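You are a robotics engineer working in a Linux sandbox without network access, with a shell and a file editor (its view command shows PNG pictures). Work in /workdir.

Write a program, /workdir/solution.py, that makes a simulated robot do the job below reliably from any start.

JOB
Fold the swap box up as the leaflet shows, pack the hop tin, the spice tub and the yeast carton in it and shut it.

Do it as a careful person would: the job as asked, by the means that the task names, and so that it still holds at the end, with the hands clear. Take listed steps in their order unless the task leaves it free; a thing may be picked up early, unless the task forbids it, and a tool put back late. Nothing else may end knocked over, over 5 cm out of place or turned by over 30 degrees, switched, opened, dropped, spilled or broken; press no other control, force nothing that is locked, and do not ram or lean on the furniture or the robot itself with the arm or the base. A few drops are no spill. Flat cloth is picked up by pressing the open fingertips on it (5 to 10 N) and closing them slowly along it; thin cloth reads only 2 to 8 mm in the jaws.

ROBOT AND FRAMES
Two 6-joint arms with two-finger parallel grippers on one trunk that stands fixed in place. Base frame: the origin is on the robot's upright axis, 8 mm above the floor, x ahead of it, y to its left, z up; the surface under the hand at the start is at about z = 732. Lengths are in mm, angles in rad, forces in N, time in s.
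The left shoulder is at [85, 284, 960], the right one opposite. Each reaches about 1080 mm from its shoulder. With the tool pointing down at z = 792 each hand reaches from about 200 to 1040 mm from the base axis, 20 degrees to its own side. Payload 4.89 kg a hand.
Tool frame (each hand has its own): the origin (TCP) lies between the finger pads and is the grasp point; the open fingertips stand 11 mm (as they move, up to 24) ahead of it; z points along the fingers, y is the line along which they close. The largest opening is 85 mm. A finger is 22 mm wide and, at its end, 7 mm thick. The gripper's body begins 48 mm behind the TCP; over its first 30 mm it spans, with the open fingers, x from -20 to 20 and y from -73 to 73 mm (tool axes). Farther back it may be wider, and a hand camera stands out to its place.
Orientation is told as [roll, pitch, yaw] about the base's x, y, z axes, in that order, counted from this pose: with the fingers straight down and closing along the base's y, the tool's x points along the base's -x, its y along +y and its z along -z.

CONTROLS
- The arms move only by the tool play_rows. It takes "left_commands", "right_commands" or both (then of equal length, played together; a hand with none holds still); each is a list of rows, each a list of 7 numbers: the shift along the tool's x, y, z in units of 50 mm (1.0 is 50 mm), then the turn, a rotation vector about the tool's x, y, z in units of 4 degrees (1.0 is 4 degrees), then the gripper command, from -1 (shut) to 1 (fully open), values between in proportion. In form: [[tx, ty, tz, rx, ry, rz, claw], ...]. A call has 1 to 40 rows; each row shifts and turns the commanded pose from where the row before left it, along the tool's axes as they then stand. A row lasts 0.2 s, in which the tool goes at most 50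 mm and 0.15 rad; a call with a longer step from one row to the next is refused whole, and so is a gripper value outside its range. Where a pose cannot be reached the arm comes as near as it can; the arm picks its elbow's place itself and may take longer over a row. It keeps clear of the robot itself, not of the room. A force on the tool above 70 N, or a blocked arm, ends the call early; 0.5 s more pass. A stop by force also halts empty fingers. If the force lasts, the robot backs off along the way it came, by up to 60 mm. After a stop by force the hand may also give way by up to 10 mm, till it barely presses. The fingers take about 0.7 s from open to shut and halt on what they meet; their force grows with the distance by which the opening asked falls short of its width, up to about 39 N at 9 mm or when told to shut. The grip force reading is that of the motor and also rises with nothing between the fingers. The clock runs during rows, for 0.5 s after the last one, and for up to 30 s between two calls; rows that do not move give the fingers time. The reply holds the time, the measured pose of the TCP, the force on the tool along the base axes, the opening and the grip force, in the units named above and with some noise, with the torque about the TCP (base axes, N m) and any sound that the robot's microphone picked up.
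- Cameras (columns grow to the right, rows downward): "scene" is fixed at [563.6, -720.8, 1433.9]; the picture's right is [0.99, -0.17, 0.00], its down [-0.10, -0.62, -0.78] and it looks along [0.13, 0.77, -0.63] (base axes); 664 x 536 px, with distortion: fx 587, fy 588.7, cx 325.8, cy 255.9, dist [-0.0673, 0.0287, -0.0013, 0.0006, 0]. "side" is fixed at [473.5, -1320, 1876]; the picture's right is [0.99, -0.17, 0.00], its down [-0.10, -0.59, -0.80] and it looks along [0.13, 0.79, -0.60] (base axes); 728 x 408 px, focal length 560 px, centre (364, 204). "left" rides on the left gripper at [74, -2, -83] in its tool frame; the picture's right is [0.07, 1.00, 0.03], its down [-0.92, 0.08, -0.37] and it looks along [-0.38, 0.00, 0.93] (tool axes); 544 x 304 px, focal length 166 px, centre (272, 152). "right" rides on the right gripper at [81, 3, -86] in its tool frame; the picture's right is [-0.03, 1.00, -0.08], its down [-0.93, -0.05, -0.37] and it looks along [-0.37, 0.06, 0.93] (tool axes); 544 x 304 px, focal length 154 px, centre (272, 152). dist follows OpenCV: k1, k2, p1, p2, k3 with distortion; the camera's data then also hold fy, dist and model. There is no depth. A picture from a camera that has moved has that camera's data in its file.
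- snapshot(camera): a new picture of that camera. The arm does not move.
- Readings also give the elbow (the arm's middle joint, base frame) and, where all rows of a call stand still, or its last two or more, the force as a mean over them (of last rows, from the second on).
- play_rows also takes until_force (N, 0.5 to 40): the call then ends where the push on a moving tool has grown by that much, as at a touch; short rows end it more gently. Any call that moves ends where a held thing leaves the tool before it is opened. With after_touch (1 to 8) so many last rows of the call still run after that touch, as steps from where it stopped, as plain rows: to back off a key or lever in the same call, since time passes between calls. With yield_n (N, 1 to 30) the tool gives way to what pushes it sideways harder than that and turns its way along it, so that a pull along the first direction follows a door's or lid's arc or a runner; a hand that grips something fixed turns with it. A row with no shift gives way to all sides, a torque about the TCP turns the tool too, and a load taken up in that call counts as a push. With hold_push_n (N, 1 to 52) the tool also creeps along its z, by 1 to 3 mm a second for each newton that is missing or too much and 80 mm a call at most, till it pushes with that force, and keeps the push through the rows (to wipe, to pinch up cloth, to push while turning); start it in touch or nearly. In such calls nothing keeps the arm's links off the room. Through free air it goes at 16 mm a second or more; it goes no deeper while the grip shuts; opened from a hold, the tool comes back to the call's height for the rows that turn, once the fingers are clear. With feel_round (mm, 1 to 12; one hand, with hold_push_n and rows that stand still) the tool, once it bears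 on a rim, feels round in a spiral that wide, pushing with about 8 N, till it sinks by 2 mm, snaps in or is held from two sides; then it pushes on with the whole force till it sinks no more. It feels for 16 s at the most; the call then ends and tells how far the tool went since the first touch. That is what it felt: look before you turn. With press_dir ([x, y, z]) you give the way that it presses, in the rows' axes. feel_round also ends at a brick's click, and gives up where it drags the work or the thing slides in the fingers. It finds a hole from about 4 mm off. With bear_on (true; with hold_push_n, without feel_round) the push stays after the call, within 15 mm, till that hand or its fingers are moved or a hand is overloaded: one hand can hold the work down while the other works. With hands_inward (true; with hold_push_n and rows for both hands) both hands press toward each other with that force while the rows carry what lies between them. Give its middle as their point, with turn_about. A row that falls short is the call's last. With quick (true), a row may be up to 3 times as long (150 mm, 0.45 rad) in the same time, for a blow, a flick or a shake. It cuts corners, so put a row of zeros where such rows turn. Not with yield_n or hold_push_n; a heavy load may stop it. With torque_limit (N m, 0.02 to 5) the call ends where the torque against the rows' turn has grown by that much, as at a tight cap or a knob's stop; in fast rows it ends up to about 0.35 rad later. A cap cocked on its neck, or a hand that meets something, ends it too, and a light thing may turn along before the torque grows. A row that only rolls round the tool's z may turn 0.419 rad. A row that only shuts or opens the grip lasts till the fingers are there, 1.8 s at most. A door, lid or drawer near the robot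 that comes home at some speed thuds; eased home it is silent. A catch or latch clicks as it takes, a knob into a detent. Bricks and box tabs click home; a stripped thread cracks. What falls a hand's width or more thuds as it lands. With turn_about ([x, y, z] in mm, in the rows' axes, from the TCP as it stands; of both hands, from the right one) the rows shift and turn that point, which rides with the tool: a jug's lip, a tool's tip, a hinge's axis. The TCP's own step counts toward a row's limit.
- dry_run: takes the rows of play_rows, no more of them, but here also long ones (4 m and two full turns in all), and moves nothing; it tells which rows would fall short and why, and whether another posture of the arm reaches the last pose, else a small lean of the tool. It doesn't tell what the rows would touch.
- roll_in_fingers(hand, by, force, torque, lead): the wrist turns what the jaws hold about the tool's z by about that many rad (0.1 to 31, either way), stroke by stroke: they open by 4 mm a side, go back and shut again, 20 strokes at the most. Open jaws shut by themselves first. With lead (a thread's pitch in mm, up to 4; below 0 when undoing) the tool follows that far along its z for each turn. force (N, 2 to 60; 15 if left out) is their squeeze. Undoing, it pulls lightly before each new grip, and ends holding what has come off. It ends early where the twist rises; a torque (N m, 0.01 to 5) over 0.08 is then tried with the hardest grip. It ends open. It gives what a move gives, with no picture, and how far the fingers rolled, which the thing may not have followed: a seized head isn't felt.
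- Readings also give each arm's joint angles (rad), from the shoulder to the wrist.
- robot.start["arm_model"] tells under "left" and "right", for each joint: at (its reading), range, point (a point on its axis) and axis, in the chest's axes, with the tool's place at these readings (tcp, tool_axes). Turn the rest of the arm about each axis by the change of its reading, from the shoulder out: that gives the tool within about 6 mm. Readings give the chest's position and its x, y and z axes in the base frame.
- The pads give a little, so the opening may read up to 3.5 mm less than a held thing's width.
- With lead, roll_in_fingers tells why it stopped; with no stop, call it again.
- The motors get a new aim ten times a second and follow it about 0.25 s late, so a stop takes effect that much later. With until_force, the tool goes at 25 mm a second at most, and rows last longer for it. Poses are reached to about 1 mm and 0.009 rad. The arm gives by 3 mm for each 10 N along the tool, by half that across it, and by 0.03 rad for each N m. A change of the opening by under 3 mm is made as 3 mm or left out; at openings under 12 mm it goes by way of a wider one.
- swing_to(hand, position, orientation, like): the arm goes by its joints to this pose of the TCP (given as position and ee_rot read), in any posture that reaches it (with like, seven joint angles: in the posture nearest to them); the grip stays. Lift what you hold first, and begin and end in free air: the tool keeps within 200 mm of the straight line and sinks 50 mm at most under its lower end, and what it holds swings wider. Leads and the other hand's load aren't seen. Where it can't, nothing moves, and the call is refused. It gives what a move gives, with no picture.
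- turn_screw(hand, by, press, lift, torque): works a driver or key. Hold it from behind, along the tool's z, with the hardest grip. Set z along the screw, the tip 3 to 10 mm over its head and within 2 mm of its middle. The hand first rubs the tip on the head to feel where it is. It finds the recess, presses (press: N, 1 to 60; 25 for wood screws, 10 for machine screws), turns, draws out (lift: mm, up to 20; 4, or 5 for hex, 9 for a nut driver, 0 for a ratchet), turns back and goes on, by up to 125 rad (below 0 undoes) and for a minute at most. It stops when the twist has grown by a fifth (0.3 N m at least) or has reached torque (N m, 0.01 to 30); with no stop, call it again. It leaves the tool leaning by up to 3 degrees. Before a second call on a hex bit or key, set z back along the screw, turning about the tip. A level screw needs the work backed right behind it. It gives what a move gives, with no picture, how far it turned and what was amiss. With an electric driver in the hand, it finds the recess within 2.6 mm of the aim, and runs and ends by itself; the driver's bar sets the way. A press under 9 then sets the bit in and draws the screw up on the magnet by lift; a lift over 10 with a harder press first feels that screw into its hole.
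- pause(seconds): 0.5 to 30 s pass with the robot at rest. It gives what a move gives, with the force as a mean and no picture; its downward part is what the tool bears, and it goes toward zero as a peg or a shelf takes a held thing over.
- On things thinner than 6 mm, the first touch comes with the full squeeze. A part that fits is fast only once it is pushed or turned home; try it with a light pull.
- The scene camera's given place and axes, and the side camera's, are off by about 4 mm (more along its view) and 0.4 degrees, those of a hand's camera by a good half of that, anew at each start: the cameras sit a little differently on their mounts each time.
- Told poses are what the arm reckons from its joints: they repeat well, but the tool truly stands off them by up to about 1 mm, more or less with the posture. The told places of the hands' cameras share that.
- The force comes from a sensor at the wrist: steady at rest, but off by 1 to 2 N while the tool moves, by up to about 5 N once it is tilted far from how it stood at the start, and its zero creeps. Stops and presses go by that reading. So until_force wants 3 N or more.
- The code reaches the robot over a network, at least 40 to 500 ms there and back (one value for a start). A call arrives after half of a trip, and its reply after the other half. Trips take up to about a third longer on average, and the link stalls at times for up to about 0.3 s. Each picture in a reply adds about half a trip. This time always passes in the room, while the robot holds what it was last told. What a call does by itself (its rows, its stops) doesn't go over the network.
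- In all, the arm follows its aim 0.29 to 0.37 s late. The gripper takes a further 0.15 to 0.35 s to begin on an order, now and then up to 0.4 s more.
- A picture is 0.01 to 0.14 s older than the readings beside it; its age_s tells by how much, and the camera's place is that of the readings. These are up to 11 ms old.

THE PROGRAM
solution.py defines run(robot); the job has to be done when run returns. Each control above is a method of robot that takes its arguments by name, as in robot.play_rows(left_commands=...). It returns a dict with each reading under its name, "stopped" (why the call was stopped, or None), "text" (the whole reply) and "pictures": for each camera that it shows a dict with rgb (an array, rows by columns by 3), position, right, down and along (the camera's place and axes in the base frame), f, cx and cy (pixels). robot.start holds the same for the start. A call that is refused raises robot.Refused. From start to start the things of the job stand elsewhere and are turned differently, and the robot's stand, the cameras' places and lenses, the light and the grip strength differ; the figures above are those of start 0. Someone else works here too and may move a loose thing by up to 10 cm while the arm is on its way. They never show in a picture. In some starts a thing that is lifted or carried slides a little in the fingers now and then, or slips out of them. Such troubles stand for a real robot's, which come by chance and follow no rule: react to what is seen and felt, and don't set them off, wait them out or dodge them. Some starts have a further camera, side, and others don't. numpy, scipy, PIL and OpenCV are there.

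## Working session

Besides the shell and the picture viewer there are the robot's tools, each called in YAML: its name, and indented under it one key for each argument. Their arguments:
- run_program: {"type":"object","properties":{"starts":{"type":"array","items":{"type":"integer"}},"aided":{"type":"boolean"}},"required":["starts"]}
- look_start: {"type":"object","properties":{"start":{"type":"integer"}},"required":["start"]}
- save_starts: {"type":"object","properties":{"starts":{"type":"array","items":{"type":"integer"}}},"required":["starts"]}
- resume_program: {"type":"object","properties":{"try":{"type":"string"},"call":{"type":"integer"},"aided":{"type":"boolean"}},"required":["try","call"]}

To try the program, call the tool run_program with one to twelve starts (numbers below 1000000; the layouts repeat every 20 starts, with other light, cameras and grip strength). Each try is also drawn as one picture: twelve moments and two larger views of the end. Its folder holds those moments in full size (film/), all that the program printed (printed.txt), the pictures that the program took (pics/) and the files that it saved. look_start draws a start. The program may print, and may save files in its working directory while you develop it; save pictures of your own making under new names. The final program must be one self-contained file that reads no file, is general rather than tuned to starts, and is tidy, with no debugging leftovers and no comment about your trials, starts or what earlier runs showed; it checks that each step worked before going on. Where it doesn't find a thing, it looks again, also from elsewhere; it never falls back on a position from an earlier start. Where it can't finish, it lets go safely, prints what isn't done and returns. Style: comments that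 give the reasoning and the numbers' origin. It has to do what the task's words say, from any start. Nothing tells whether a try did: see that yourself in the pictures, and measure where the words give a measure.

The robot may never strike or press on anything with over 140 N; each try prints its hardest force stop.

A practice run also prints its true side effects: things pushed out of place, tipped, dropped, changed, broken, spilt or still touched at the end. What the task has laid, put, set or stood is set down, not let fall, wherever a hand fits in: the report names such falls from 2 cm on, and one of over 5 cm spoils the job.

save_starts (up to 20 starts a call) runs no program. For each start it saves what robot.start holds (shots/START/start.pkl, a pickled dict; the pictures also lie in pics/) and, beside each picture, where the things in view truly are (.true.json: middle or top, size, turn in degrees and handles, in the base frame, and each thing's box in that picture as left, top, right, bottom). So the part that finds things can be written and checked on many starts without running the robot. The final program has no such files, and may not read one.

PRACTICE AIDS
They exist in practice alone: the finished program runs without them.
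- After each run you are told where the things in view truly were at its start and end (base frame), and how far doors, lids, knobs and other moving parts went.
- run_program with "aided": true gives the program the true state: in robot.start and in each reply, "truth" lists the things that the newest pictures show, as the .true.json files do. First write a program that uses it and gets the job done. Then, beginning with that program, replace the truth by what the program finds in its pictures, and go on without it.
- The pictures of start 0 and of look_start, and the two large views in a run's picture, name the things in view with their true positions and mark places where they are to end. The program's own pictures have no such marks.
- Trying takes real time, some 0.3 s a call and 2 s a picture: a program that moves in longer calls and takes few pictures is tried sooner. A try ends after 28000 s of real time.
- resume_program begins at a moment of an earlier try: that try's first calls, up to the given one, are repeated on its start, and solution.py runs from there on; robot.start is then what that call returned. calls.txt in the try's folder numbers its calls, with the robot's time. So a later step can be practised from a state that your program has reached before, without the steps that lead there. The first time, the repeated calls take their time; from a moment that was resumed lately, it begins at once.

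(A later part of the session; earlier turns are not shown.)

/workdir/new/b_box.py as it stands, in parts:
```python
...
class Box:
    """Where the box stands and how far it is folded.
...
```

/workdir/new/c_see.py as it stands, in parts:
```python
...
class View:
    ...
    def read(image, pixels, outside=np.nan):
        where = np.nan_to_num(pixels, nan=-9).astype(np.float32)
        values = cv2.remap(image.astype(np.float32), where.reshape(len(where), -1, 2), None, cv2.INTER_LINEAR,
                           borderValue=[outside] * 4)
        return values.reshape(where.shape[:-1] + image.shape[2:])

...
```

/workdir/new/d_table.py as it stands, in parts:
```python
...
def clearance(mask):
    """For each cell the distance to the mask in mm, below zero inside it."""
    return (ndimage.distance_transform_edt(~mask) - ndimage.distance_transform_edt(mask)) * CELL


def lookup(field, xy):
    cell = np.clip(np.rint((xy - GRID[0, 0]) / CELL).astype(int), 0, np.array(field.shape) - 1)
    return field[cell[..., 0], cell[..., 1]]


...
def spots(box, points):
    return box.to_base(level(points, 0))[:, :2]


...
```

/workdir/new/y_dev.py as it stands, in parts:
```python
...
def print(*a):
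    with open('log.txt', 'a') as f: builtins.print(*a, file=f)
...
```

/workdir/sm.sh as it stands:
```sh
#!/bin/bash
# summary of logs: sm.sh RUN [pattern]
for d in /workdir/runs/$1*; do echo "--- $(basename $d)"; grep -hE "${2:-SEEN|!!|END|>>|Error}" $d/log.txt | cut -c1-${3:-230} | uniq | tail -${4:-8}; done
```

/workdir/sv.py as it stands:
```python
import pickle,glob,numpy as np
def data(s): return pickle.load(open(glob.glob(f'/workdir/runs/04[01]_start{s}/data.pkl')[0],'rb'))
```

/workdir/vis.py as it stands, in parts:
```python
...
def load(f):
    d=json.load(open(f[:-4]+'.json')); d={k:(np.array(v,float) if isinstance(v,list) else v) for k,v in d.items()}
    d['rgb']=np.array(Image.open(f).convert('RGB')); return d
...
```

run_program:
  starts: [217,219,227,213,78]
  aided: true

```text
start 217: the program ran to its end; ended at 653 s after 260 calls; force stops 0; side effects: none; picture: runs/059_start217/film.png
truly, at the start (base frame, mm): swap box middle [470.0, 146.0, 743.0], turned -164.0 degrees; hop tin middle [484.0, -231.0, 753.0], turned -18.0 degrees; swap box inside top [471.0, 145.0, 744.0], turned -164.0 degrees; spice tub middle [440.0, 473.0, 753.0], turned 88.0 degrees; yeast carton middle [324.0, 394.0, 751.0], turned -31.0 degrees; swap box lid middle [527.0, -57.0, 743.0], turned to 0.0 degrees (shut 90.0, open 0.0); swap box inner wall middle [425.0, 308.0, 743.0], turned to -0.0 degrees (shut 90.0, open 0.0); swap box left lid wing middle [627.0, -33.0, 743.0], turned to 0.0 degrees (shut 90.0, open 0.0); swap box back wall middle [500.0, 42.0, 743.0], turned to -0.0 degrees (shut 90.0, open 0.0); swap box wall top middle [433.0, 279.0, 743.0], turned to -0.0 degrees (shut 90.0, open 0.0); swap box lid flap middle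 [554.0, -152.0, 743.0], turned to 0.0 degrees (shut 90.0, open 0.0); swap box left back ear middle [608.0, 73.0, 743.0], turned to 0.0 degrees (shut 90.0, open 0.0); swap box left front ear middle [550.0, 280.0, 743.0], turned to -0.0 degrees (shut 90.0, open 0.0); swap box right lid wing middle [430.0, -88.0, 743.0], turned to 0.0 degrees (shut 90.0, open 0.0); swap box front wall middle [441.0, 250.0, 743.0], turned to -0.0 degrees (shut 90.0, open 0.0); swap box right back ear middle [391.0, 12.0, 743.0], turned to 0.0 degrees (shut 90.0, open 0.0)
truly, at the end (base frame, mm): swap box middle [557.0, 201.0, 743.0], turned -178.0 degrees; hop tin middle [483.0, -230.0, 753.0], turned -17.0 degrees; swap box inside top [557.0, 199.0, 744.0], turned -178.0 degrees; spice tub middle [440.0, 473.0, 753.0], turned 88.0 degrees; yeast carton middle [324.0, 394.0, 751.0], turned -31.0 degrees; swap box lid flap middle [563.0, -41.0, 897.0], turned to 40.7 degrees (shut 90.0, open 0.0); swap box wall top middle [555.0, 279.0, 796.0], turned to 94.4 degrees (shut 90.0, open 0.0); swap box right lid wing middle [482.0, 27.0, 841.0], turned to 96.0 degrees (shut 90.0, open 0.0); swap box right front ear middle [497.0, 277.0, 769.0], turned to 89.6 degrees (shut 90.0, open 0.0); swap box front wall middle [554.0, 282.0, 769.0], turned to 89.5 degrees (shut 90.0, open 0.0); swap box lid middle [562.0, 18.0, 824.0], turned to 8.2 degrees (shut 90.0, open 0.0); swap box inner wall middle [555.0, 275.0, 769.0], turned to 84.9 degrees (shut 90.0, open 0.0); swap box left front ear middle [612.0, 281.0, 769.0], turned to 89.6 degrees (shut 90.0, open 0.0); swap box left lid wing middle [642.0, 32.0, 841.0], turned to 94.6 degrees (shut 90.0, open 0.0); swap box right side middle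 [470.0, 198.0, 769.0], turned to 90.2 degrees (shut 90.0, open 0.0); swap box left side middle [643.0, 203.0, 769.0], turned to 90.2 degrees (shut 90.0, open 0.0)
truly, parts that move: swap box lid turns from 90 (shut) to 0 (open) degrees: 0 at the start, 0 to 8.2 on the way, 8.2 at the end; swap box inner wall turns from 90 (shut) to 0 (open) degrees: -0 at the start, -0.1 to 111.1 on the way, 84.9 at the end; swap box left lid wing turns from 90 (shut) to 0 (open) degrees: 0 at the start, 0 to 160.5 on the way, 94.6 at the end; swap box back wall turns from 90 (shut) to 0 (open) degrees: -0 at the start, -0.1 to 79.3 on the way, 33.8 at the end; swap box wall top turns from 90 (shut) to 0 (open) degrees: -0 at the start, -0 to 98.1 on the way, 94.4 at the end; swap box lid flap turns from 90 (shut) to 0 (open) degrees: 0 at the start, 0 to 50.5 on the way, 40.7 at the end; swap box left back ear turns from 90 (shut) to 0 (open) degrees: 0 at the start, -42.3 to 147.2 on the way, 86 at the end; swap box left front ear turns from 90 (shut) to 0 (open) degrees: -0 at the start, -42.4 to 146.2 on the way, 89.6 at the end

start 219: the program ran to its end; ended at 828 s after 321 calls; force stops 0; side effects: none; picture: runs/059_start219/film.png
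truly, at the start (base frame, mm): swap box middle [654.0, -30.0, 751.0], turned 177.0 degrees; hop tin middle [478.0, 47.0, 762.0], turned 48.0 degrees; swap box inside top [654.0, -32.0, 753.0], turned 177.0 degrees; spice tub middle [676.0, 255.0, 761.0], turned 149.0 degrees; yeast carton middle [559.0, -450.0, 760.0], turned -34.0 degrees; swap box lid flap middle [639.0, -339.0, 751.0], turned to 0.0 degrees (shut 90.0, open 0.0); swap box right lid wing middle [541.0, -239.0, 751.0], turned to 0.0 degrees (shut 90.0, open 0.0); swap box inner wall middle [663.0, 137.0, 751.0], turned to -0.0 degrees (shut 90.0, open 0.0); swap box lid middle [644.0, -241.0, 751.0], turned to 0.0 degrees (shut 90.0, open 0.0); swap box wall top middle [661.0, 108.0, 751.0], turned to -0.0 degrees (shut 90.0, open 0.0); swap box front wall middle [660.0, 78.0, 751.0], turned to -0.0 degrees (shut 90.0, open 0.0); swap box right front ear middle [547.0, 83.0, 751.0], turned to -0.0 degrees (shut 90.0, open 0.0); swap box right back ear middle [536.0, -132.0, 751.0], turned to 0.0 degrees (shut 90.0, open 0.0); swap box left lid wing middle [746.0, -249.0, 751.0], turned to 0.0 degrees (shut 90.0, open 0.0); swap box back wall middle [649.0, -138.0, 751.0], turned to -0.0 degrees (shut 90.0, open 0.0); swap box left front ear middle [772.0, 72.0, 751.0], turned to -0.0 degrees (shut 90.0, open 0.0)
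truly, at the end (base frame, mm): swap box middle [630.0, -62.0, 751.0], turned -166.0 degrees; hop tin middle [666.0, -45.0, 765.0], turned 62.0 degrees; yeast carton middle [642.0, -107.0, 763.0], turned 14.0 degrees; swap box wall top middle [612.0, 14.0, 804.0], turned to 94.4 degrees (shut 90.0, open 0.0); swap box lid middle [632.0, -69.0, 801.0], turned to 94.4 degrees (shut 90.0, open 0.0); swap box front wall middle [611.0, 17.0, 778.0], turned to 89.5 degrees (shut 90.0, open 0.0); swap box inner wall middle [613.0, 10.0, 778.0], turned to 84.8 degrees (shut 90.0, open 0.0); swap box back wall middle [650.0, -142.0, 778.0], turned to 87.8 degrees (shut 90.0, open 0.0); swap box lid flap middle [614.0, 6.0, 776.0], turned to 85.3 degrees (shut 90.0, open 0.0); swap box left front ear middle [667.0, 28.0, 778.0], turned to 89.6 degrees (shut 90.0, open 0.0); swap box right front ear middle [556.0, 0.0, 778.0], turned to 89.6 degrees (shut 90.0, open 0.0); swap box right back ear middle [593.0, -152.0, 778.0], turned to 89.5 degrees (shut 90.0, open 0.0); swap box left back ear middle [704.0, -125.0, 778.0], turned to 89.5 degrees (shut 90.0, open 0.0); swap box left lid wing middle [710.0, -47.0, 781.0], turned to 93.6 degrees (shut 90.0, open 0.0); swap box right lid wing middle [553.0, -86.0, 781.0], turned to 94.0 degrees (shut 90.0, open 0.0); swap box left side middle [714.0, -42.0, 778.0], turned to 90.3 degrees (shut 90.0, open 0.0)
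truly, parts that move: swap box lid flap turns from 90 (shut) to 0 (open) degrees: 0 at the start, 0 to 100.9 on the way, 85.3 at the end; swap box right lid wing turns from 90 (shut) to 0 (open) degrees: 0 at the start, 0 to 159.6 on the way, 94 at the end; swap box inner wall turns from 90 (shut) to 0 (open) degrees: -0 at the start, -0 to 110.9 on the way, 84.8 at the end; swap box lid turns from 90 (shut) to 0 (open) degrees: 0 at the start, 0 to 94.4 on the way, 94.4 at the end; swap box wall top turns from 90 (shut) to 0 (open) degrees: -0 at the start, -0 to 98 on the way, 94.4 at the end; swap box front wall turns from 90 (shut) to 0 (open) degrees: -0 at the start, -0 to 90.6 on the way, 89.5 at the end; swap box right front ear turns from 90 (shut) to 0 (open) degrees: -0 at the start, -52.2 to 148.6 on the way, 89.6 at the end; swap box right back ear turns from 90 (shut) to 0 (open) degrees: 0 at the start, -52.2 to 145.7 on the way, 89.5 at the end

start 227: the program ran to its end; ended at 709 s after 298 calls; force stops 0; side effects: hb hop tin on the floor; hb hop tin was dropped, not set down; picture: runs/059_start227/film.png
truly, at the start (base frame, mm): swap box middle [654.0, -229.0, 749.0], turned 31.0 degrees; hop tin middle [907.0, 169.0, 758.0], turned 85.0 degrees; swap box inside top [653.0, -227.0, 750.0], turned 31.0 degrees; spice tub middle [516.0, -501.0, 757.0], turned -171.0 degrees; yeast carton middle [712.0, 118.0, 757.0], turned -27.0 degrees; swap box right lid wing middle [630.0, 8.0, 749.0], turned to 0.0 degrees (shut 90.0, open 0.0); swap box lid flap middle [493.0, 36.0, 749.0], turned to 0.0 degrees (shut 90.0, open 0.0); swap box lid middle [544.0, -48.0, 749.0], turned to -0.0 degrees (shut 90.0, open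 0.0); swap box right back ear middle [694.0, -78.0, 749.0], turned to 0.0 degrees (shut 90.0, open 0.0); swap box left side middle [557.0, -288.0, 749.0], turned to 0.0 degrees (shut 90.0, open 0.0); swap box back wall middle [597.0, -136.0, 749.0], turned to -0.0 degrees (shut 90.0, open 0.0); winter ale bottle middle [851.0, 299.0, 863.0], turned -22.0 degrees; swap box left back ear middle [501.0, -196.0, 749.0], turned to 0.0 degrees (shut 90.0, open 0.0); swap box left front ear middle [613.0, -379.0, 749.0], turned to -0.0 degrees (shut 90.0, open 0.0); swap box left lid wing middle [455.0, -99.0, 749.0], turned to 0.0 degrees (shut 90.0, open 0.0); swap box right side middle [750.0, -170.0, 749.0], turned to -0.0 degrees (shut 90.0, open 0.0)
truly, at the end (base frame, mm): swap box middle [675.0, -141.0, 749.0], turned -3.0 degrees; hop tin middle [385.0, 690.0, 18.0], turned -82.0 degrees; swap box inside top [675.0, -139.0, 750.0], turned -3.0 degrees; spice tub middle [516.0, -501.0, 757.0], turned -171.0 degrees; yeast carton middle [702.0, 324.0, 757.0], turned -27.0 degrees; swap box left lid wing middle [602.0, 33.0, 847.0], turned to 94.8 degrees (shut 90.0, open 0.0); swap box lid flap middle [686.0, 100.0, 903.0], turned to 39.9 degrees (shut 90.0, open 0.0); swap box left front ear middle [614.0, -217.0, 775.0], turned to 89.6 degrees (shut 90.0, open 0.0); swap box wall top middle [671.0, -219.0, 802.0], turned to 93.9 degrees (shut 90.0, open 0.0); swap box front wall middle [671.0, -223.0, 775.0], turned to 89.5 degrees (shut 90.0, open 0.0); swap box lid middle [683.0, 41.0, 830.0], turned to 10.1 degrees (shut 90.0, open 0.0); swap box inner wall middle [672.0, -216.0, 775.0], turned to 85.3 degrees (shut 90.0, open 0.0); swap box left side middle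 [588.0, -137.0, 775.0], turned to 89.9 degrees (shut 90.0, open 0.0); swap box right front ear middle [728.0, -222.0, 775.0], turned to 89.6 degrees (shut 90.0, open 0.0); swap box left back ear middle [621.0, -58.0, 775.0], turned to 85.5 degrees (shut 90.0, open 0.0)
truly, parts that move: swap box right lid wing turns from 90 (shut) to 0 (open) degrees: 0 at the start, 0 to 161.6 on the way, 95.3 at the end; swap box lid flap turns from 90 (shut) to 0 (open) degrees: 0 at the start, 0 to 49.7 on the way, 39.9 at the end; swap box lid turns from 90 (shut) to 0 (open) degrees: -0 at the start, -0 to 10.1 on the way, 10.1 at the end; swap box right back ear turns from 90 (shut) to 0 (open) degrees: 0 at the start, -47.5 to 146.5 on the way, 85.9 at the end; swap box left side turns from 90 (shut) to 0 (open) degrees: 0 at the start, 0 to 151.4 on the way, 89.9 at the end; swap box back wall turns from 90 (shut) to 0 (open) degrees: -0 at the start, -0.1 to 76.2 on the way, 32.7 at the end; swap box left back ear turns from 90 (shut) to 0 (open) degrees: 0 at the start, -46.7 to 146.3 on the way, 85.5 at the end; swap box left front ear turns from 90 (shut) to 0 (open) degrees: -0 at the start, -46.8 to 144.6 on the way, 89.6 at the end

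start 213: the program ran to its end; ended at 709 s after 290 calls; force stops 0; side effects: none; picture: runs/059_start213/film.png
truly, at the start (base frame, mm): swap box middle [591.0, 248.0, 739.0], turned -172.0 degrees; hop tin middle [370.0, 385.0, 748.0], turned 153.0 degrees; swap box inside top [591.0, 246.0, 741.0], turned -172.0 degrees; spice tub middle [658.0, -179.0, 749.0], turned -128.0 degrees; yeast carton middle [311.0, 591.0, 747.0], turned 19.0 degrees; swap box right lid wing middle [518.0, 22.0, 739.0], turned to 0.0 degrees (shut 90.0, open 0.0); swap box right back ear middle [493.0, 126.0, 739.0], turned to 0.0 degrees (shut 90.0, open 0.0); swap box lid middle [619.0, 39.0, 739.0], turned to 0.0 degrees (shut 90.0, open 0.0); swap box back wall middle [605.0, 141.0, 739.0], turned to -0.0 degrees (shut 90.0, open 0.0); swap box right side middle [479.0, 233.0, 739.0], turned to -0.0 degrees (shut 90.0, open 0.0); swap box right front ear middle [464.0, 339.0, 739.0], turned to -0.0 degrees (shut 90.0, open 0.0); swap box inner wall middle [568.0, 414.0, 739.0], turned to -0.0 degrees (shut 90.0, open 0.0); swap box lid flap middle [633.0, -59.0, 739.0], turned to 0.0 degrees (shut 90.0, open 0.0); swap box wall top middle [572.0, 385.0, 739.0], turned to -0.0 degrees (shut 90.0, open 0.0); swap box front wall middle [576.0, 355.0, 739.0], turned to -0.0 degrees (shut 90.0, open 0.0); swap box left lid wing middle [721.0, 49.0, 739.0], turned to 0.0 degrees (shut 90.0, open 0.0)
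truly, at the end (base frame, mm): swap box middle [570.0, 193.0, 739.0], turned -166.0 degrees; hop tin middle [606.0, 217.0, 751.0], turned 167.0 degrees; swap box inside top [570.0, 191.0, 741.0], turned -166.0 degrees; spice tub middle [527.0, 199.0, 752.0], turned -114.0 degrees; yeast carton middle [580.0, 149.0, 750.0], turned 14.0 degrees; swap box lid flap middle [553.0, 258.0, 814.0], turned to 90.4 degrees (shut 90.0, open 0.0); swap box lid middle [572.0, 182.0, 814.0], turned to 77.3 degrees (shut 90.0, open 0.0); swap box wall top middle [551.0, 269.0, 792.0], turned to 94.4 degrees (shut 90.0, open 0.0); swap box front wall middle [550.0, 272.0, 766.0], turned to 89.5 degrees (shut 90.0, open 0.0); swap box inner wall middle [552.0, 265.0, 765.0], turned to 84.8 degrees (shut 90.0, open 0.0); swap box left lid wing middle [648.0, 210.0, 795.0], turned to 94.7 degrees (shut 90.0, open 0.0); swap box right lid wing middle [492.0, 171.0, 795.0], turned to 94.9 degrees (shut 90.0, open 0.0); swap box left front ear middle [606.0, 283.0, 766.0], turned to 89.6 degrees (shut 90.0, open 0.0); swap box right front ear middle [495.0, 255.0, 766.0], turned to 89.6 degrees (shut 90.0, open 0.0); swap box back wall middle [590.0, 112.0, 766.0], turned to 86.1 degrees (shut 90.0, open 0.0); swap box right back ear middle [533.0, 103.0, 766.0], turned to 89.4 degrees (shut 90.0, open 0.0)
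truly, parts that move: swap box right lid wing turns from 90 (shut) to 0 (open) degrees: 0 at the start, 0 to 161.2 on the way, 94.9 at the end; swap box right back ear turns from 90 (shut) to 0 (open) degrees: 0 at the start, -56.4 to 149.1 on the way, 89.4 at the end; swap box lid turns from 90 (shut) to 0 (open) degrees: 0 at the start, 0 to 77.8 on the way, 77.3 at the end; swap box back wall turns from 90 (shut) to 0 (open) degrees: -0 at the start, -0.1 to 90.5 on the way, 86.1 at the end; swap box right side turns from 90 (shut) to 0 (open) degrees: -0 at the start, -0 to 154.1 on the way, 90 at the end; swap box right front ear turns from 90 (shut) to 0 (open) degrees: -0 at the start, -56.4 to 149 on the way, 89.6 at the end; swap box inner wall turns from 90 (shut) to 0 (open) degrees: -0 at the start, -1.4 to 111.2 on the way, 84.8 at the end; swap box lid flap turns from 90 (shut) to 0 (open) degrees: 0 at the start, 0 to 97.9 on the way, 90.4 at the end

start 78: the program ran to its end; ended at 705 s after 291 calls; force stops 0; side effects: none; picture: runs/059_start78/film.png
truly, at the start (base frame, mm): swap box middle [572.0, 1.0, 739.0], turned -28.0 degrees; hop tin middle [764.0, 314.0, 748.0], turned -52.0 degrees; swap box inside top [573.0, 2.0, 740.0], turned -28.0 degrees; spice tub middle [608.0, 481.0, 748.0], turned 0.0 degrees; yeast carton middle [399.0, -281.0, 747.0], turned -127.0 degrees; swap box left lid wing middle [582.0, 238.0, 739.0], turned to 0.0 degrees (shut 90.0, open 0.0); swap box front wall middle [522.0, -95.0, 739.0], turned to -0.0 degrees (shut 90.0, open 0.0); swap box wall top middle [508.0, -122.0, 739.0], turned to -0.0 degrees (shut 90.0, open 0.0); swap box inner wall middle [494.0, -148.0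, 739.0], turned to -0.0 degrees (shut 90.0, open 0.0); swap box right front ear middle [622.0, -147.0, 739.0], turned to -0.0 degrees (shut 90.0, open 0.0); swap box right side middle [672.0, -52.0, 739.0], turned to -0.0 degrees (shut 90.0, open 0.0); swap box lid flap middle [717.0, 274.0, 739.0], turned to 0.0 degrees (shut 90.0, open 0.0); swap box left front ear middle [422.0, -42.0, 739.0], turned to -0.0 degrees (shut 90.0, open 0.0); swap box left back ear middle [523.0, 148.0, 739.0], turned to 0.0 degrees (shut 90.0, open 0.0); swap box lid middle [671.0, 187.0, 739.0], turned to 0.0 degrees (shut 90.0, open 0.0); swap box left side middle [472.0, 53.0, 739.0], turned to -0.0 degrees (shut 90.0, open 0.0)
truly, at the end (base frame, mm): swap box middle [545.0, 16.0, 739.0], turned -13.0 degrees; hop tin middle [582.0, -2.0, 751.0], turned -65.0 degrees; swap box inside top [545.0, 18.0, 740.0], turned -13.0 degrees; spice tub middle [504.0, 16.0, 751.0], turned -7.0 degrees; yeast carton middle [556.0, 61.0, 750.0], turned 167.0 degrees; swap box wall top middle [527.0, -61.0, 792.0], turned to 94.2 degrees (shut 90.0, open 0.0); swap box lid middle [546.0, 23.0, 788.0], turned to 94.7 degrees (shut 90.0, open 0.0); swap box front wall middle [526.0, -64.0, 765.0], turned to 89.5 degrees (shut 90.0, open 0.0); swap box back wall middle [563.0, 97.0, 765.0], turned to 87.8 degrees (shut 90.0, open 0.0); swap box inner wall middle [528.0, -57.0, 765.0], turned to 85.0 degrees (shut 90.0, open 0.0); swap box lid flap middle [529.0, -52.0, 763.0], turned to 85.0 degrees (shut 90.0, open 0.0); swap box right front ear middle [583.0, -73.0, 765.0], turned to 89.6 degrees (shut 90.0, open 0.0); swap box left front ear middle [471.0, -48.0, 765.0], turned to 89.6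 degrees (shut 90.0, open 0.0); swap box right back ear middle [618.0, 80.0, 765.0], turned to 89.5 degrees (shut 90.0, open 0.0); swap box left back ear middle [506.0, 105.0, 765.0], turned to 89.5 degrees (shut 90.0, open 0.0); swap box left lid wing middle [467.0, 38.0, 768.0], turned to 95.0 degrees (shut 90.0, open 0.0)
truly, parts that move: swap box left lid wing turns from 90 (shut) to 0 (open) degrees: 0 at the start, 0 to 161.4 on the way, 95 at the end; swap box front wall turns from 90 (shut) to 0 (open) degrees: -0 at the start, -0 to 90.6 on the way, 89.5 at the end; swap box wall top turns from 90 (shut) to 0 (open) degrees: -0 at the start, -0 to 98.1 on the way, 94.2 at the end; swap box inner wall turns from 90 (shut) to 0 (open) degrees: -0 at the start, -0 to 110.8 on the way, 85 at the end; swap box right front ear turns from 90 (shut) to 0 (open) degrees: -0 at the start, -43.5 to 145.1 on the way, 89.6 at the end; swap box right side turns from 90 (shut) to 0 (open) degrees: -0 at the start, -0 to 150.7 on the way, 90.1 at the end; swap box lid flap turns from 90 (shut) to 0 (open) degrees: 0 at the start, 0 to 101.6 on the way, 85 at the end; swap box left front ear turns from 90 (shut) to 0 (open) degrees: -0 at the start, -52.6 to 145.7 on the way, 89.6 at the end
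```

```bash
cd /workdir; ./sm.sh 059 'FLAP|!!|END|thud|limit' 260 30
```

```text
--- 059_start213
FLAP force [-0.2 -2.9  0.2]
!! SETBACK the flap was not felt
!! SETBACK the finger slid off the front wall
END t=709 real=1284 bw=86 fbe=89 ffe=90 fs=90 fwg=95 f=90 fw=90 iw=85 l=77 nbe=89 nfe=90 ns=90 nwg=95 wt=94 hop [-41. -15.  12.] t0 spi [ 40. -16.  13.] t0 yea [ 1. 45. 11.] t0
--- 059_start217
!! SETBACK out of reach
END t=653 real=1166 bw=34 fbe=86 ffe=90 fs=90 fwg=95 f=41 fw=90 iw=85 l=8 nbe=86 nfe=90 ns=90 nwg=96 wt=94 hop [ 89. 428.  10.] t0 spi [ 107. -276.   10.] t0 yea [ 226. -201.    8.] t0
--- 059_start219
FLAP force [-0.6 -3.3  0.4]
!! SETBACK the flap was not felt
FLAP force [-0.8 -2.2  0.4]
END t=828 real=1513 bw=88 fbe=90 ffe=90 fs=90 fwg=94 f=85 fw=90 iw=85 l=94 nbe=90 nfe=90 ns=90 nwg=94 wt=94 hop [-39.  -8.  14.] t0 spi [42. -8. 13.] t0 yea [-1. 47. 12.] t0
--- 059_start227
!! SETBACK stopped in row 1 (left hand): the held thing left the tool; the commanded pose is now the measured one
!! SETBACK stopped in row 2 (left hand): the held thing left the tool; the commanded pose is now the measured one
!! SETBACK stopped in row 11 (left hand): the held thing left the tool; the commanded pose is now the measured one
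   >> heard: thud
!! SETBACK can't find the hop tin
END t=708 real=1276 bw=33 fbe=86 ffe=90 fs=90 fwg=95 f=40 fw=90 iw=85 l=10 nbe=86 nfe=90 ns=90 nwg=95 wt=94 hop [ 333.  815. -731.] t180 spi [ 140. -368.    8.] t0 yea [ -3. 466.   8.] t0
--- 059_start78
FLAP force [ 0.  -2.6  0.6]
!! SETBACK the flap was not felt
FLAP force [ 0.2 -2.2  1.3]
END t=705 real=1337 bw=88 fbe=90 ffe=90 fs=90 fwg=94 f=85 fw=90 iw=85 l=95 nbe=90 nfe=90 ns=90 nwg=95 wt=94 hop [-40.  -9.  12.] t0 spi [40. -9. 12.] t0 yea [-1. 46. 11.] t0
```

```bash
cd /workdir && f(){ sed -E 's/\[ +/[/g; s/ +/ /g; s/ BOX.*//' | cut -c1-${1:-150}; }; echo 217; sed -n '/== 12/,$p' runs/059_start217/log.txt | f | head -14; echo 227;  sed -n '/== 12/,$p' runs/059_start227/log.txt | grep -v park | f | head -60; echo 213; sed -n '/== 15/,$p' runs/059_start213/log.txt | sed -E 's/\[ +/[/g; s/ +/ /g' | cut -c1-190 | sed -n 14,36p
```

```text
217
== 12 pack the hop tin #199 t=505
#200 510s pack/hover/park/travel F [80.4 -222.4 294.5] [-0.3 0.2 0.1]
#201 515s pack/hover/travel K [86.2 428.1 59.3] [-0.5 -0.3 0.5] w85.1/0
#202 517s pack/hover K [86.2 428.1 59.3] [0.2 -0.2 0.2] w85.1/0
#204 518s pack/hover K [86.2 428.1 59.3] [0.3 -0. 0.1] w85.1/0
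#206 520s pack/pick K [84.9 428.5 61.2] [0.3 -0.1 -0.3] w76.5/0
#207 522s pack/pick K [84.3 428.5 11.5] [0.1 -0.4 0.1] w76.5/0
#208 524s pack/pick K [84.3 428.4 8.9] [0.6 0.2 -0.5] w56.0/1
#209 525s pack/pick K [84.3 428.4 9.4] [0.3 -0.3 -0.6] w56.0/18
 >> right hand out of reach, approached as far as the arm can: row 31 (row 31: the arm would meet the other arm; short by 15.0 mm and 0.0 rad)
#210 532s pack/set_down/travel K [168. -132. 216.6] [0.2 -0. -0.8] w56.0/18
#211 540s pack/set_down/travel K [84.8 428.4 44.3] [0.1 -0.4 -0.2] w56.0/18
!! SETBACK out of reach
pack the hop tin: out of reach
227
== 12 pack the hop tin #223 t=575
#225 586s pack/hover/travel K [-218.2 319.8 61.4] [-0.1 0.8 0.4] w84.8/0
#226 588s pack/hover K [-218.1 319.8 61.3] [0. 0.2 0.1] w84.8/0
#228 589s pack/hover K [-218.1 319.8 61.3] [0.1 -0. 0. ] w84.8/0
#231 596s pack/set_aside/hover/travel K [-221.6 319.2 60.8] [0.1 0.5 -0.1] w84.8/0
#232 598s pack/set_aside/hover K [-221.7 319.3 61. ] [0.2 -0. 0. ] w84.8/0
#234 599s pack/set_aside/hover K [-221.7 319.3 61. ] [0.2 0.2 -0.1] w84.8/0
#236 601s pack/set_aside/pick K [-220.4 318.9 59.8] [0.1 -0.3 -0.2] w78.8/0
#237 604s pack/set_aside/pick K [-220. 319.7 10.8] [-0.1 -0.9 -0.1] w78.8/0
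#238 605s pack/set_aside/pick K [-219.8 319.9 8.3] [-0.5 -0.4 -0.1] w58.0/0
#239 606s pack/set_aside/pick K [-219.6 319. 9. ] [-0.4 -0.2 -0.7] w54.9/2
#240 608s pack/set_aside/pick K [-219.5 319.3 9.5] [-0.4 -0.2 -0.2] w54.9/17
#241 614s pack/set_aside/set_down/travel K [-23.7 346.7 40.8] [-0.5 -0.1 -0.6] w54.9/16
#242 617s pack/set_aside/set_down K [-24.3 346.6 8.6] [-0.5 -0.2 0.6] w54.9/17
#243 618s pack/set_aside/set_down K [-22.8 345.3 10.5] [-0.4 -0.3 0. ] w63.2/0
#244 620s pack/set_aside/set_down/let_go K [-21.9 344.8 79.5] [-0.6 -0.2 -0.1] w63.2/0
#246 627s pack/hover/travel K [-23. 346.2 60.1] [-0.2 -1.4 -0.6] w85.2/0
#247 629s pack/hover K [-23. 346.1 60.1] [0.5 -0. 0. ] w85.2/0
#249 631s pack/hover K [-23. 346.1 60.1] [0.2 -0.1 0.2] w85.2/0
#251 632s pack/pick K [-21.8 344.9 60.6] [-0.3 0.3 -0.2] w75.1/0
#252 635s pack/pick K [-21.8 345. 10.4] [-0.1 0.1 0.6] w75.1/0
#253 637s pack/pick K [-21.8 344.9 8.8] [0.2 0.3 0.1] w55.6/31
 >> stopped in row 1 (left hand): the held thing left the tool; the commanded pose is now the measured one
#254 638s pack/set_down/travel K [-21.5 345.1 35.9] [-0.2 0.2 -0.4] w55.6/24
#255 640s pack/set_down/travel K [-21.7 344.9 43.6] [-0.3 -0.2 -0.3] w55.6/30
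!! SETBACK stopped in row 1 (left hand): the held thing left the tool; the commanded pose is now the measured one
pack the hop tin: stopped in row 1 (left hand): the held thing left the tool; the commanded pose is now the measured one
#256 642s back_off K [-21.8 344.9 10.6] [0.1 -0.1 0.2] w55.6/30
#257 644s back_off K [-21.8 344.9 13.1] [0.3 -0.1 0.5] w66.0/0
#258 646s back_off K [-21.4 344.2 275.2] [0. 0.4 0. ] w66.0/0 F [192.7 -288.6 293.6] [0.2 -0.2 -0.5]
== 12 pack the hop tin #258 t=646
#260 651s pack/hover/travel K [-22.1 344.1 60.8] [0.1 0.4 0.2] w85.2/0
#261 652s pack/hover K [-22. 344. 60.9] [-0.1 -0.1 -0.1] w85.2/0
#263 654s pack/hover K [-22. 344. 60.9] [-0.1 -0.1 0. ] w85.2/0
#265 656s pack/pick K [-21.1 345.1 60.2] [-0.5 -0.3 0.1] w75.1/0
#266 659s pack/pick K [-21.9 344.7 10.1] [-0.5 -0.7 0.6] w75.1/0
#267 660s pack/pick K [-21.6 344.8 8.5] [-0.2 -0.1 -0.2] w55.6/32
 >> stopped in row 2 (left hand): the held thing left the tool; the commanded pose is now the measured one
#268 661s pack/set_down/travel K [-2.4 344.3 42.6] [-0.2 -0.2 0.1] w54.3/0
!! SETBACK stopped in row 2 (left hand): the held thing left the tool; the commanded pose is now the measured one
pack the hop tin: stopped in row 2 (left hand): the held thing left the tool; the commanded pose is now the measured one
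#269 664s back_off K [-2.2 344.4 274.8] [-0. -0.5 -0.7] w54.3/0 F [192.9 -288.7 293.7] [0.2 -0.2 -0.1]
== 12 pack the hop tin #269 t=664
#271 668s pack/hover/travel K [-2.1 344.4 60. ] [-0.1 0. -0.1] w85.2/0
#272 670s pack/hover K [-2.2 344.4 60.2] [0.2 -0. -0.1] w85.2/0
#275 674s pack/hover/travel K [-21.8 344.7 60.8] [0.4 -0.1 -0.1] w85.2/0
#276 675s pack/hover K [-21.8 344.7 60.8] [0.2 -0. 0. ] w85.2/0
#278 677s pack/hover K [-21.8 344.7 60.8] [-0.2 0. 0.1] w85.2/0
#280 678s pack/pick K [-22.2 345.3 60.3] [-0.7 -0.4 0.4] w75.1/0
#281 681s pack/pick K [-22.2 345.4 10.3] [-0.5 -0.7 0.3] w75.1/0
#282 683s pack/pick K [-22.3 345.3 8.2] [-0.1 -0.2 0.1] w55.6/31
 >> stopped in row 11 (left hand): the held thing left the tool; the commanded pose is now the measured one
#283 686s pack/set_down/travel K [170. 345.3 45.5] [-0.5 -0.1 0.1] w64.0/0
!! SETBACK stopped in row 11 (left hand): the held thing left the tool; the commanded pose is now the measured one
pack the hop tin: stopped in row 11 (left hand): the held thing left the tool; the commanded pose is now the measured one
 >> heard: thud
#284 688s back_off K [170.1 345. 272.9] [-0.2 -0.2 -0.2] w54.0/0 F [192.9 -288.7 293.7] [0. 0.2 -0.2]
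== 12 pack the hop tin #284 t=688
#286 693s pack/hover/travel K [170.3 345.8 60.7] [-0.6 0.3 0.5] w85.2/0
#287 694s pack/hover K [170.3 345.8 60.8] [-0.1 -0.2 -0.1] w85.2/0
213
#264 657s shut/lid F [0.3 -80.5 58.2] [-0.2 -3.1 0.4] bw=85 f=95 l=66 BOX [0.1 -2.1 0.6 0.3]
#265 659s shut/lid F [0.2 -80.3 58.2] [-0.2 -2.9 0.2]
FLAP force [-0.2 -2.9 0.2]
!! SETBACK the flap was not felt
shut the lid: the flap was not felt
 >> stopped in row 4 (right hand): the held thing left the tool; the commanded pose is now the measured one
#266 661s back_off K [-0.6 54. 51.7] [2. 0.5 3.9] w70.7/1 f=98 l=78
#267 662s back_off K [-0.6 55.9 54.5] [1.9 -0.5 2.5] w80.7/0 f=90 BOX [-0.2 5.1 0.6 0.3]
#268 665s back_off F [0.4 -80.2 275.3] [-0.5 0.8 0.1] K [-0. 55.4 275.3] [2.1 -0.2 1.9] w80.7/0 BOX [-0.4 4.2 0.6 0.3]
== 15 shut the lid #268 t=665
#269 669s shut/inspect/look_down F [0.1 -109.8 229.6] [-0.9 0.7 0.8] K [0.4 250.1 230.5] [-0.4 -0.4 0.1] BOX [-0.4 4.2 0.6 0.3]
 SEEN 301 [0.3 3.1 0.6 0.3] nfe 85/90 nbe 84/89 fbe 83/89 f 49/90 bw 81/86 l 83/78
#272 673s shut/lid/pin_front_wall F [-0.1 -91.7 23.5] [0.4 -0.9 -1. ] BOX [0.3 3.1 0.6 0.3]
#273 676s shut/lid/pin_front_wall F [-0.1 -70.8 70.2] [0. -2.5 0.2] BOX [0. 3.9 0.6 0.3]
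#274 678s shut/lid/pin_front_wall F [-1.1 -72.2 56.8] [-0.9 -3.7 9.4] BOX [0. 8. 0.6 0.3]
!! SETBACK the finger slid off the front wall
shut the lid: the finger slid off the front wall
#275 681s back_off F [-0.4 -72.2 274.4] [0.1 0.4 -1.7] K [1.4 245.6 274.1] [0.6 -0. 0. ] BOX [0. 8. 0.6 0.3]
== 15 shut the lid #275 t=681
#276 684s shut/inspect/look_down F [-1. -109.3 147.1] [0.7 2.6 -0.7] K [0. 116.1 146.2] [0.3 0.5 0.3] BOX [0. 8. 0.6 0.3]
 SEEN 223 [-0.1 -2. 0.6 0.2] nbe 84/89 fbe 83/89 f 50/90 bw 105/86 l 56/78
#279 688s shut/lid/pin_front_wall F [0.7 -92.4 22.3] [-0.9 -1.1 0.2] BOX [-0.1 2.1 0.6 0.2]
#280 691s shut/lid/pin_front_wall F [0.4 -71.4 69.1] [-1. -2.2 -0.6] BOX [-0.4 3.7 0.6 0.2]
```

```bash
cd /workdir && ls runs/059_start227/pics | tail -14 | tr '\n' ' '; cat > t/t23.py <<'EOF'
exec(open('t/lib.py').read())
d='runs/059_start227'
S=[x for x in map(eval,open(d+'/states.txt')) if x[0]==12][-1][2]
z,top,tall=pickle.load(open(d+'/table.pkl','rb')); box=Box(*S['box']); edge=clearance(~top)
print([(p,lookup(edge,spots(box,[p]))[0].round()) for p in [(100,345),(135,345),(170,345),(170,200),(170,100),(170,-11),(135,-11)]])
import os
P=sorted(glob.glob(d+'/pics/*left.png'))
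a=[cv2.imread(p) for p in P[-5:-3]]
f=sorted(glob.glob(d+'/film/*.png'))
b=cv2.imread(f[-1]); b=cv2.resize(b,(int(b.shape[1]*608/b.shape[0]),608))
cv2.imwrite('tmp/a.png',np.hstack([np.vstack(a),b]))
EOF
python3 t/t23.py
```

```text
325_left.json 325_left.png 335_left.json 335_left.png 337_left.json 337_left.png 339_left.json 339_left.png 341_left.json 341_left.png 343_left.json 343_left.png 345_scene.json 345_scene.png [((100, 345), np.float64(65.0)), ((135, 345), np.float64(30.0)), ((170, 345), np.float64(-7.0)), ((170, 200), np.float64(20.0)), ((170, 100), np.float64(35.0)), ((170, -11), np.float64(50.0)), ((135, -11), np.float64(85.0))]
```

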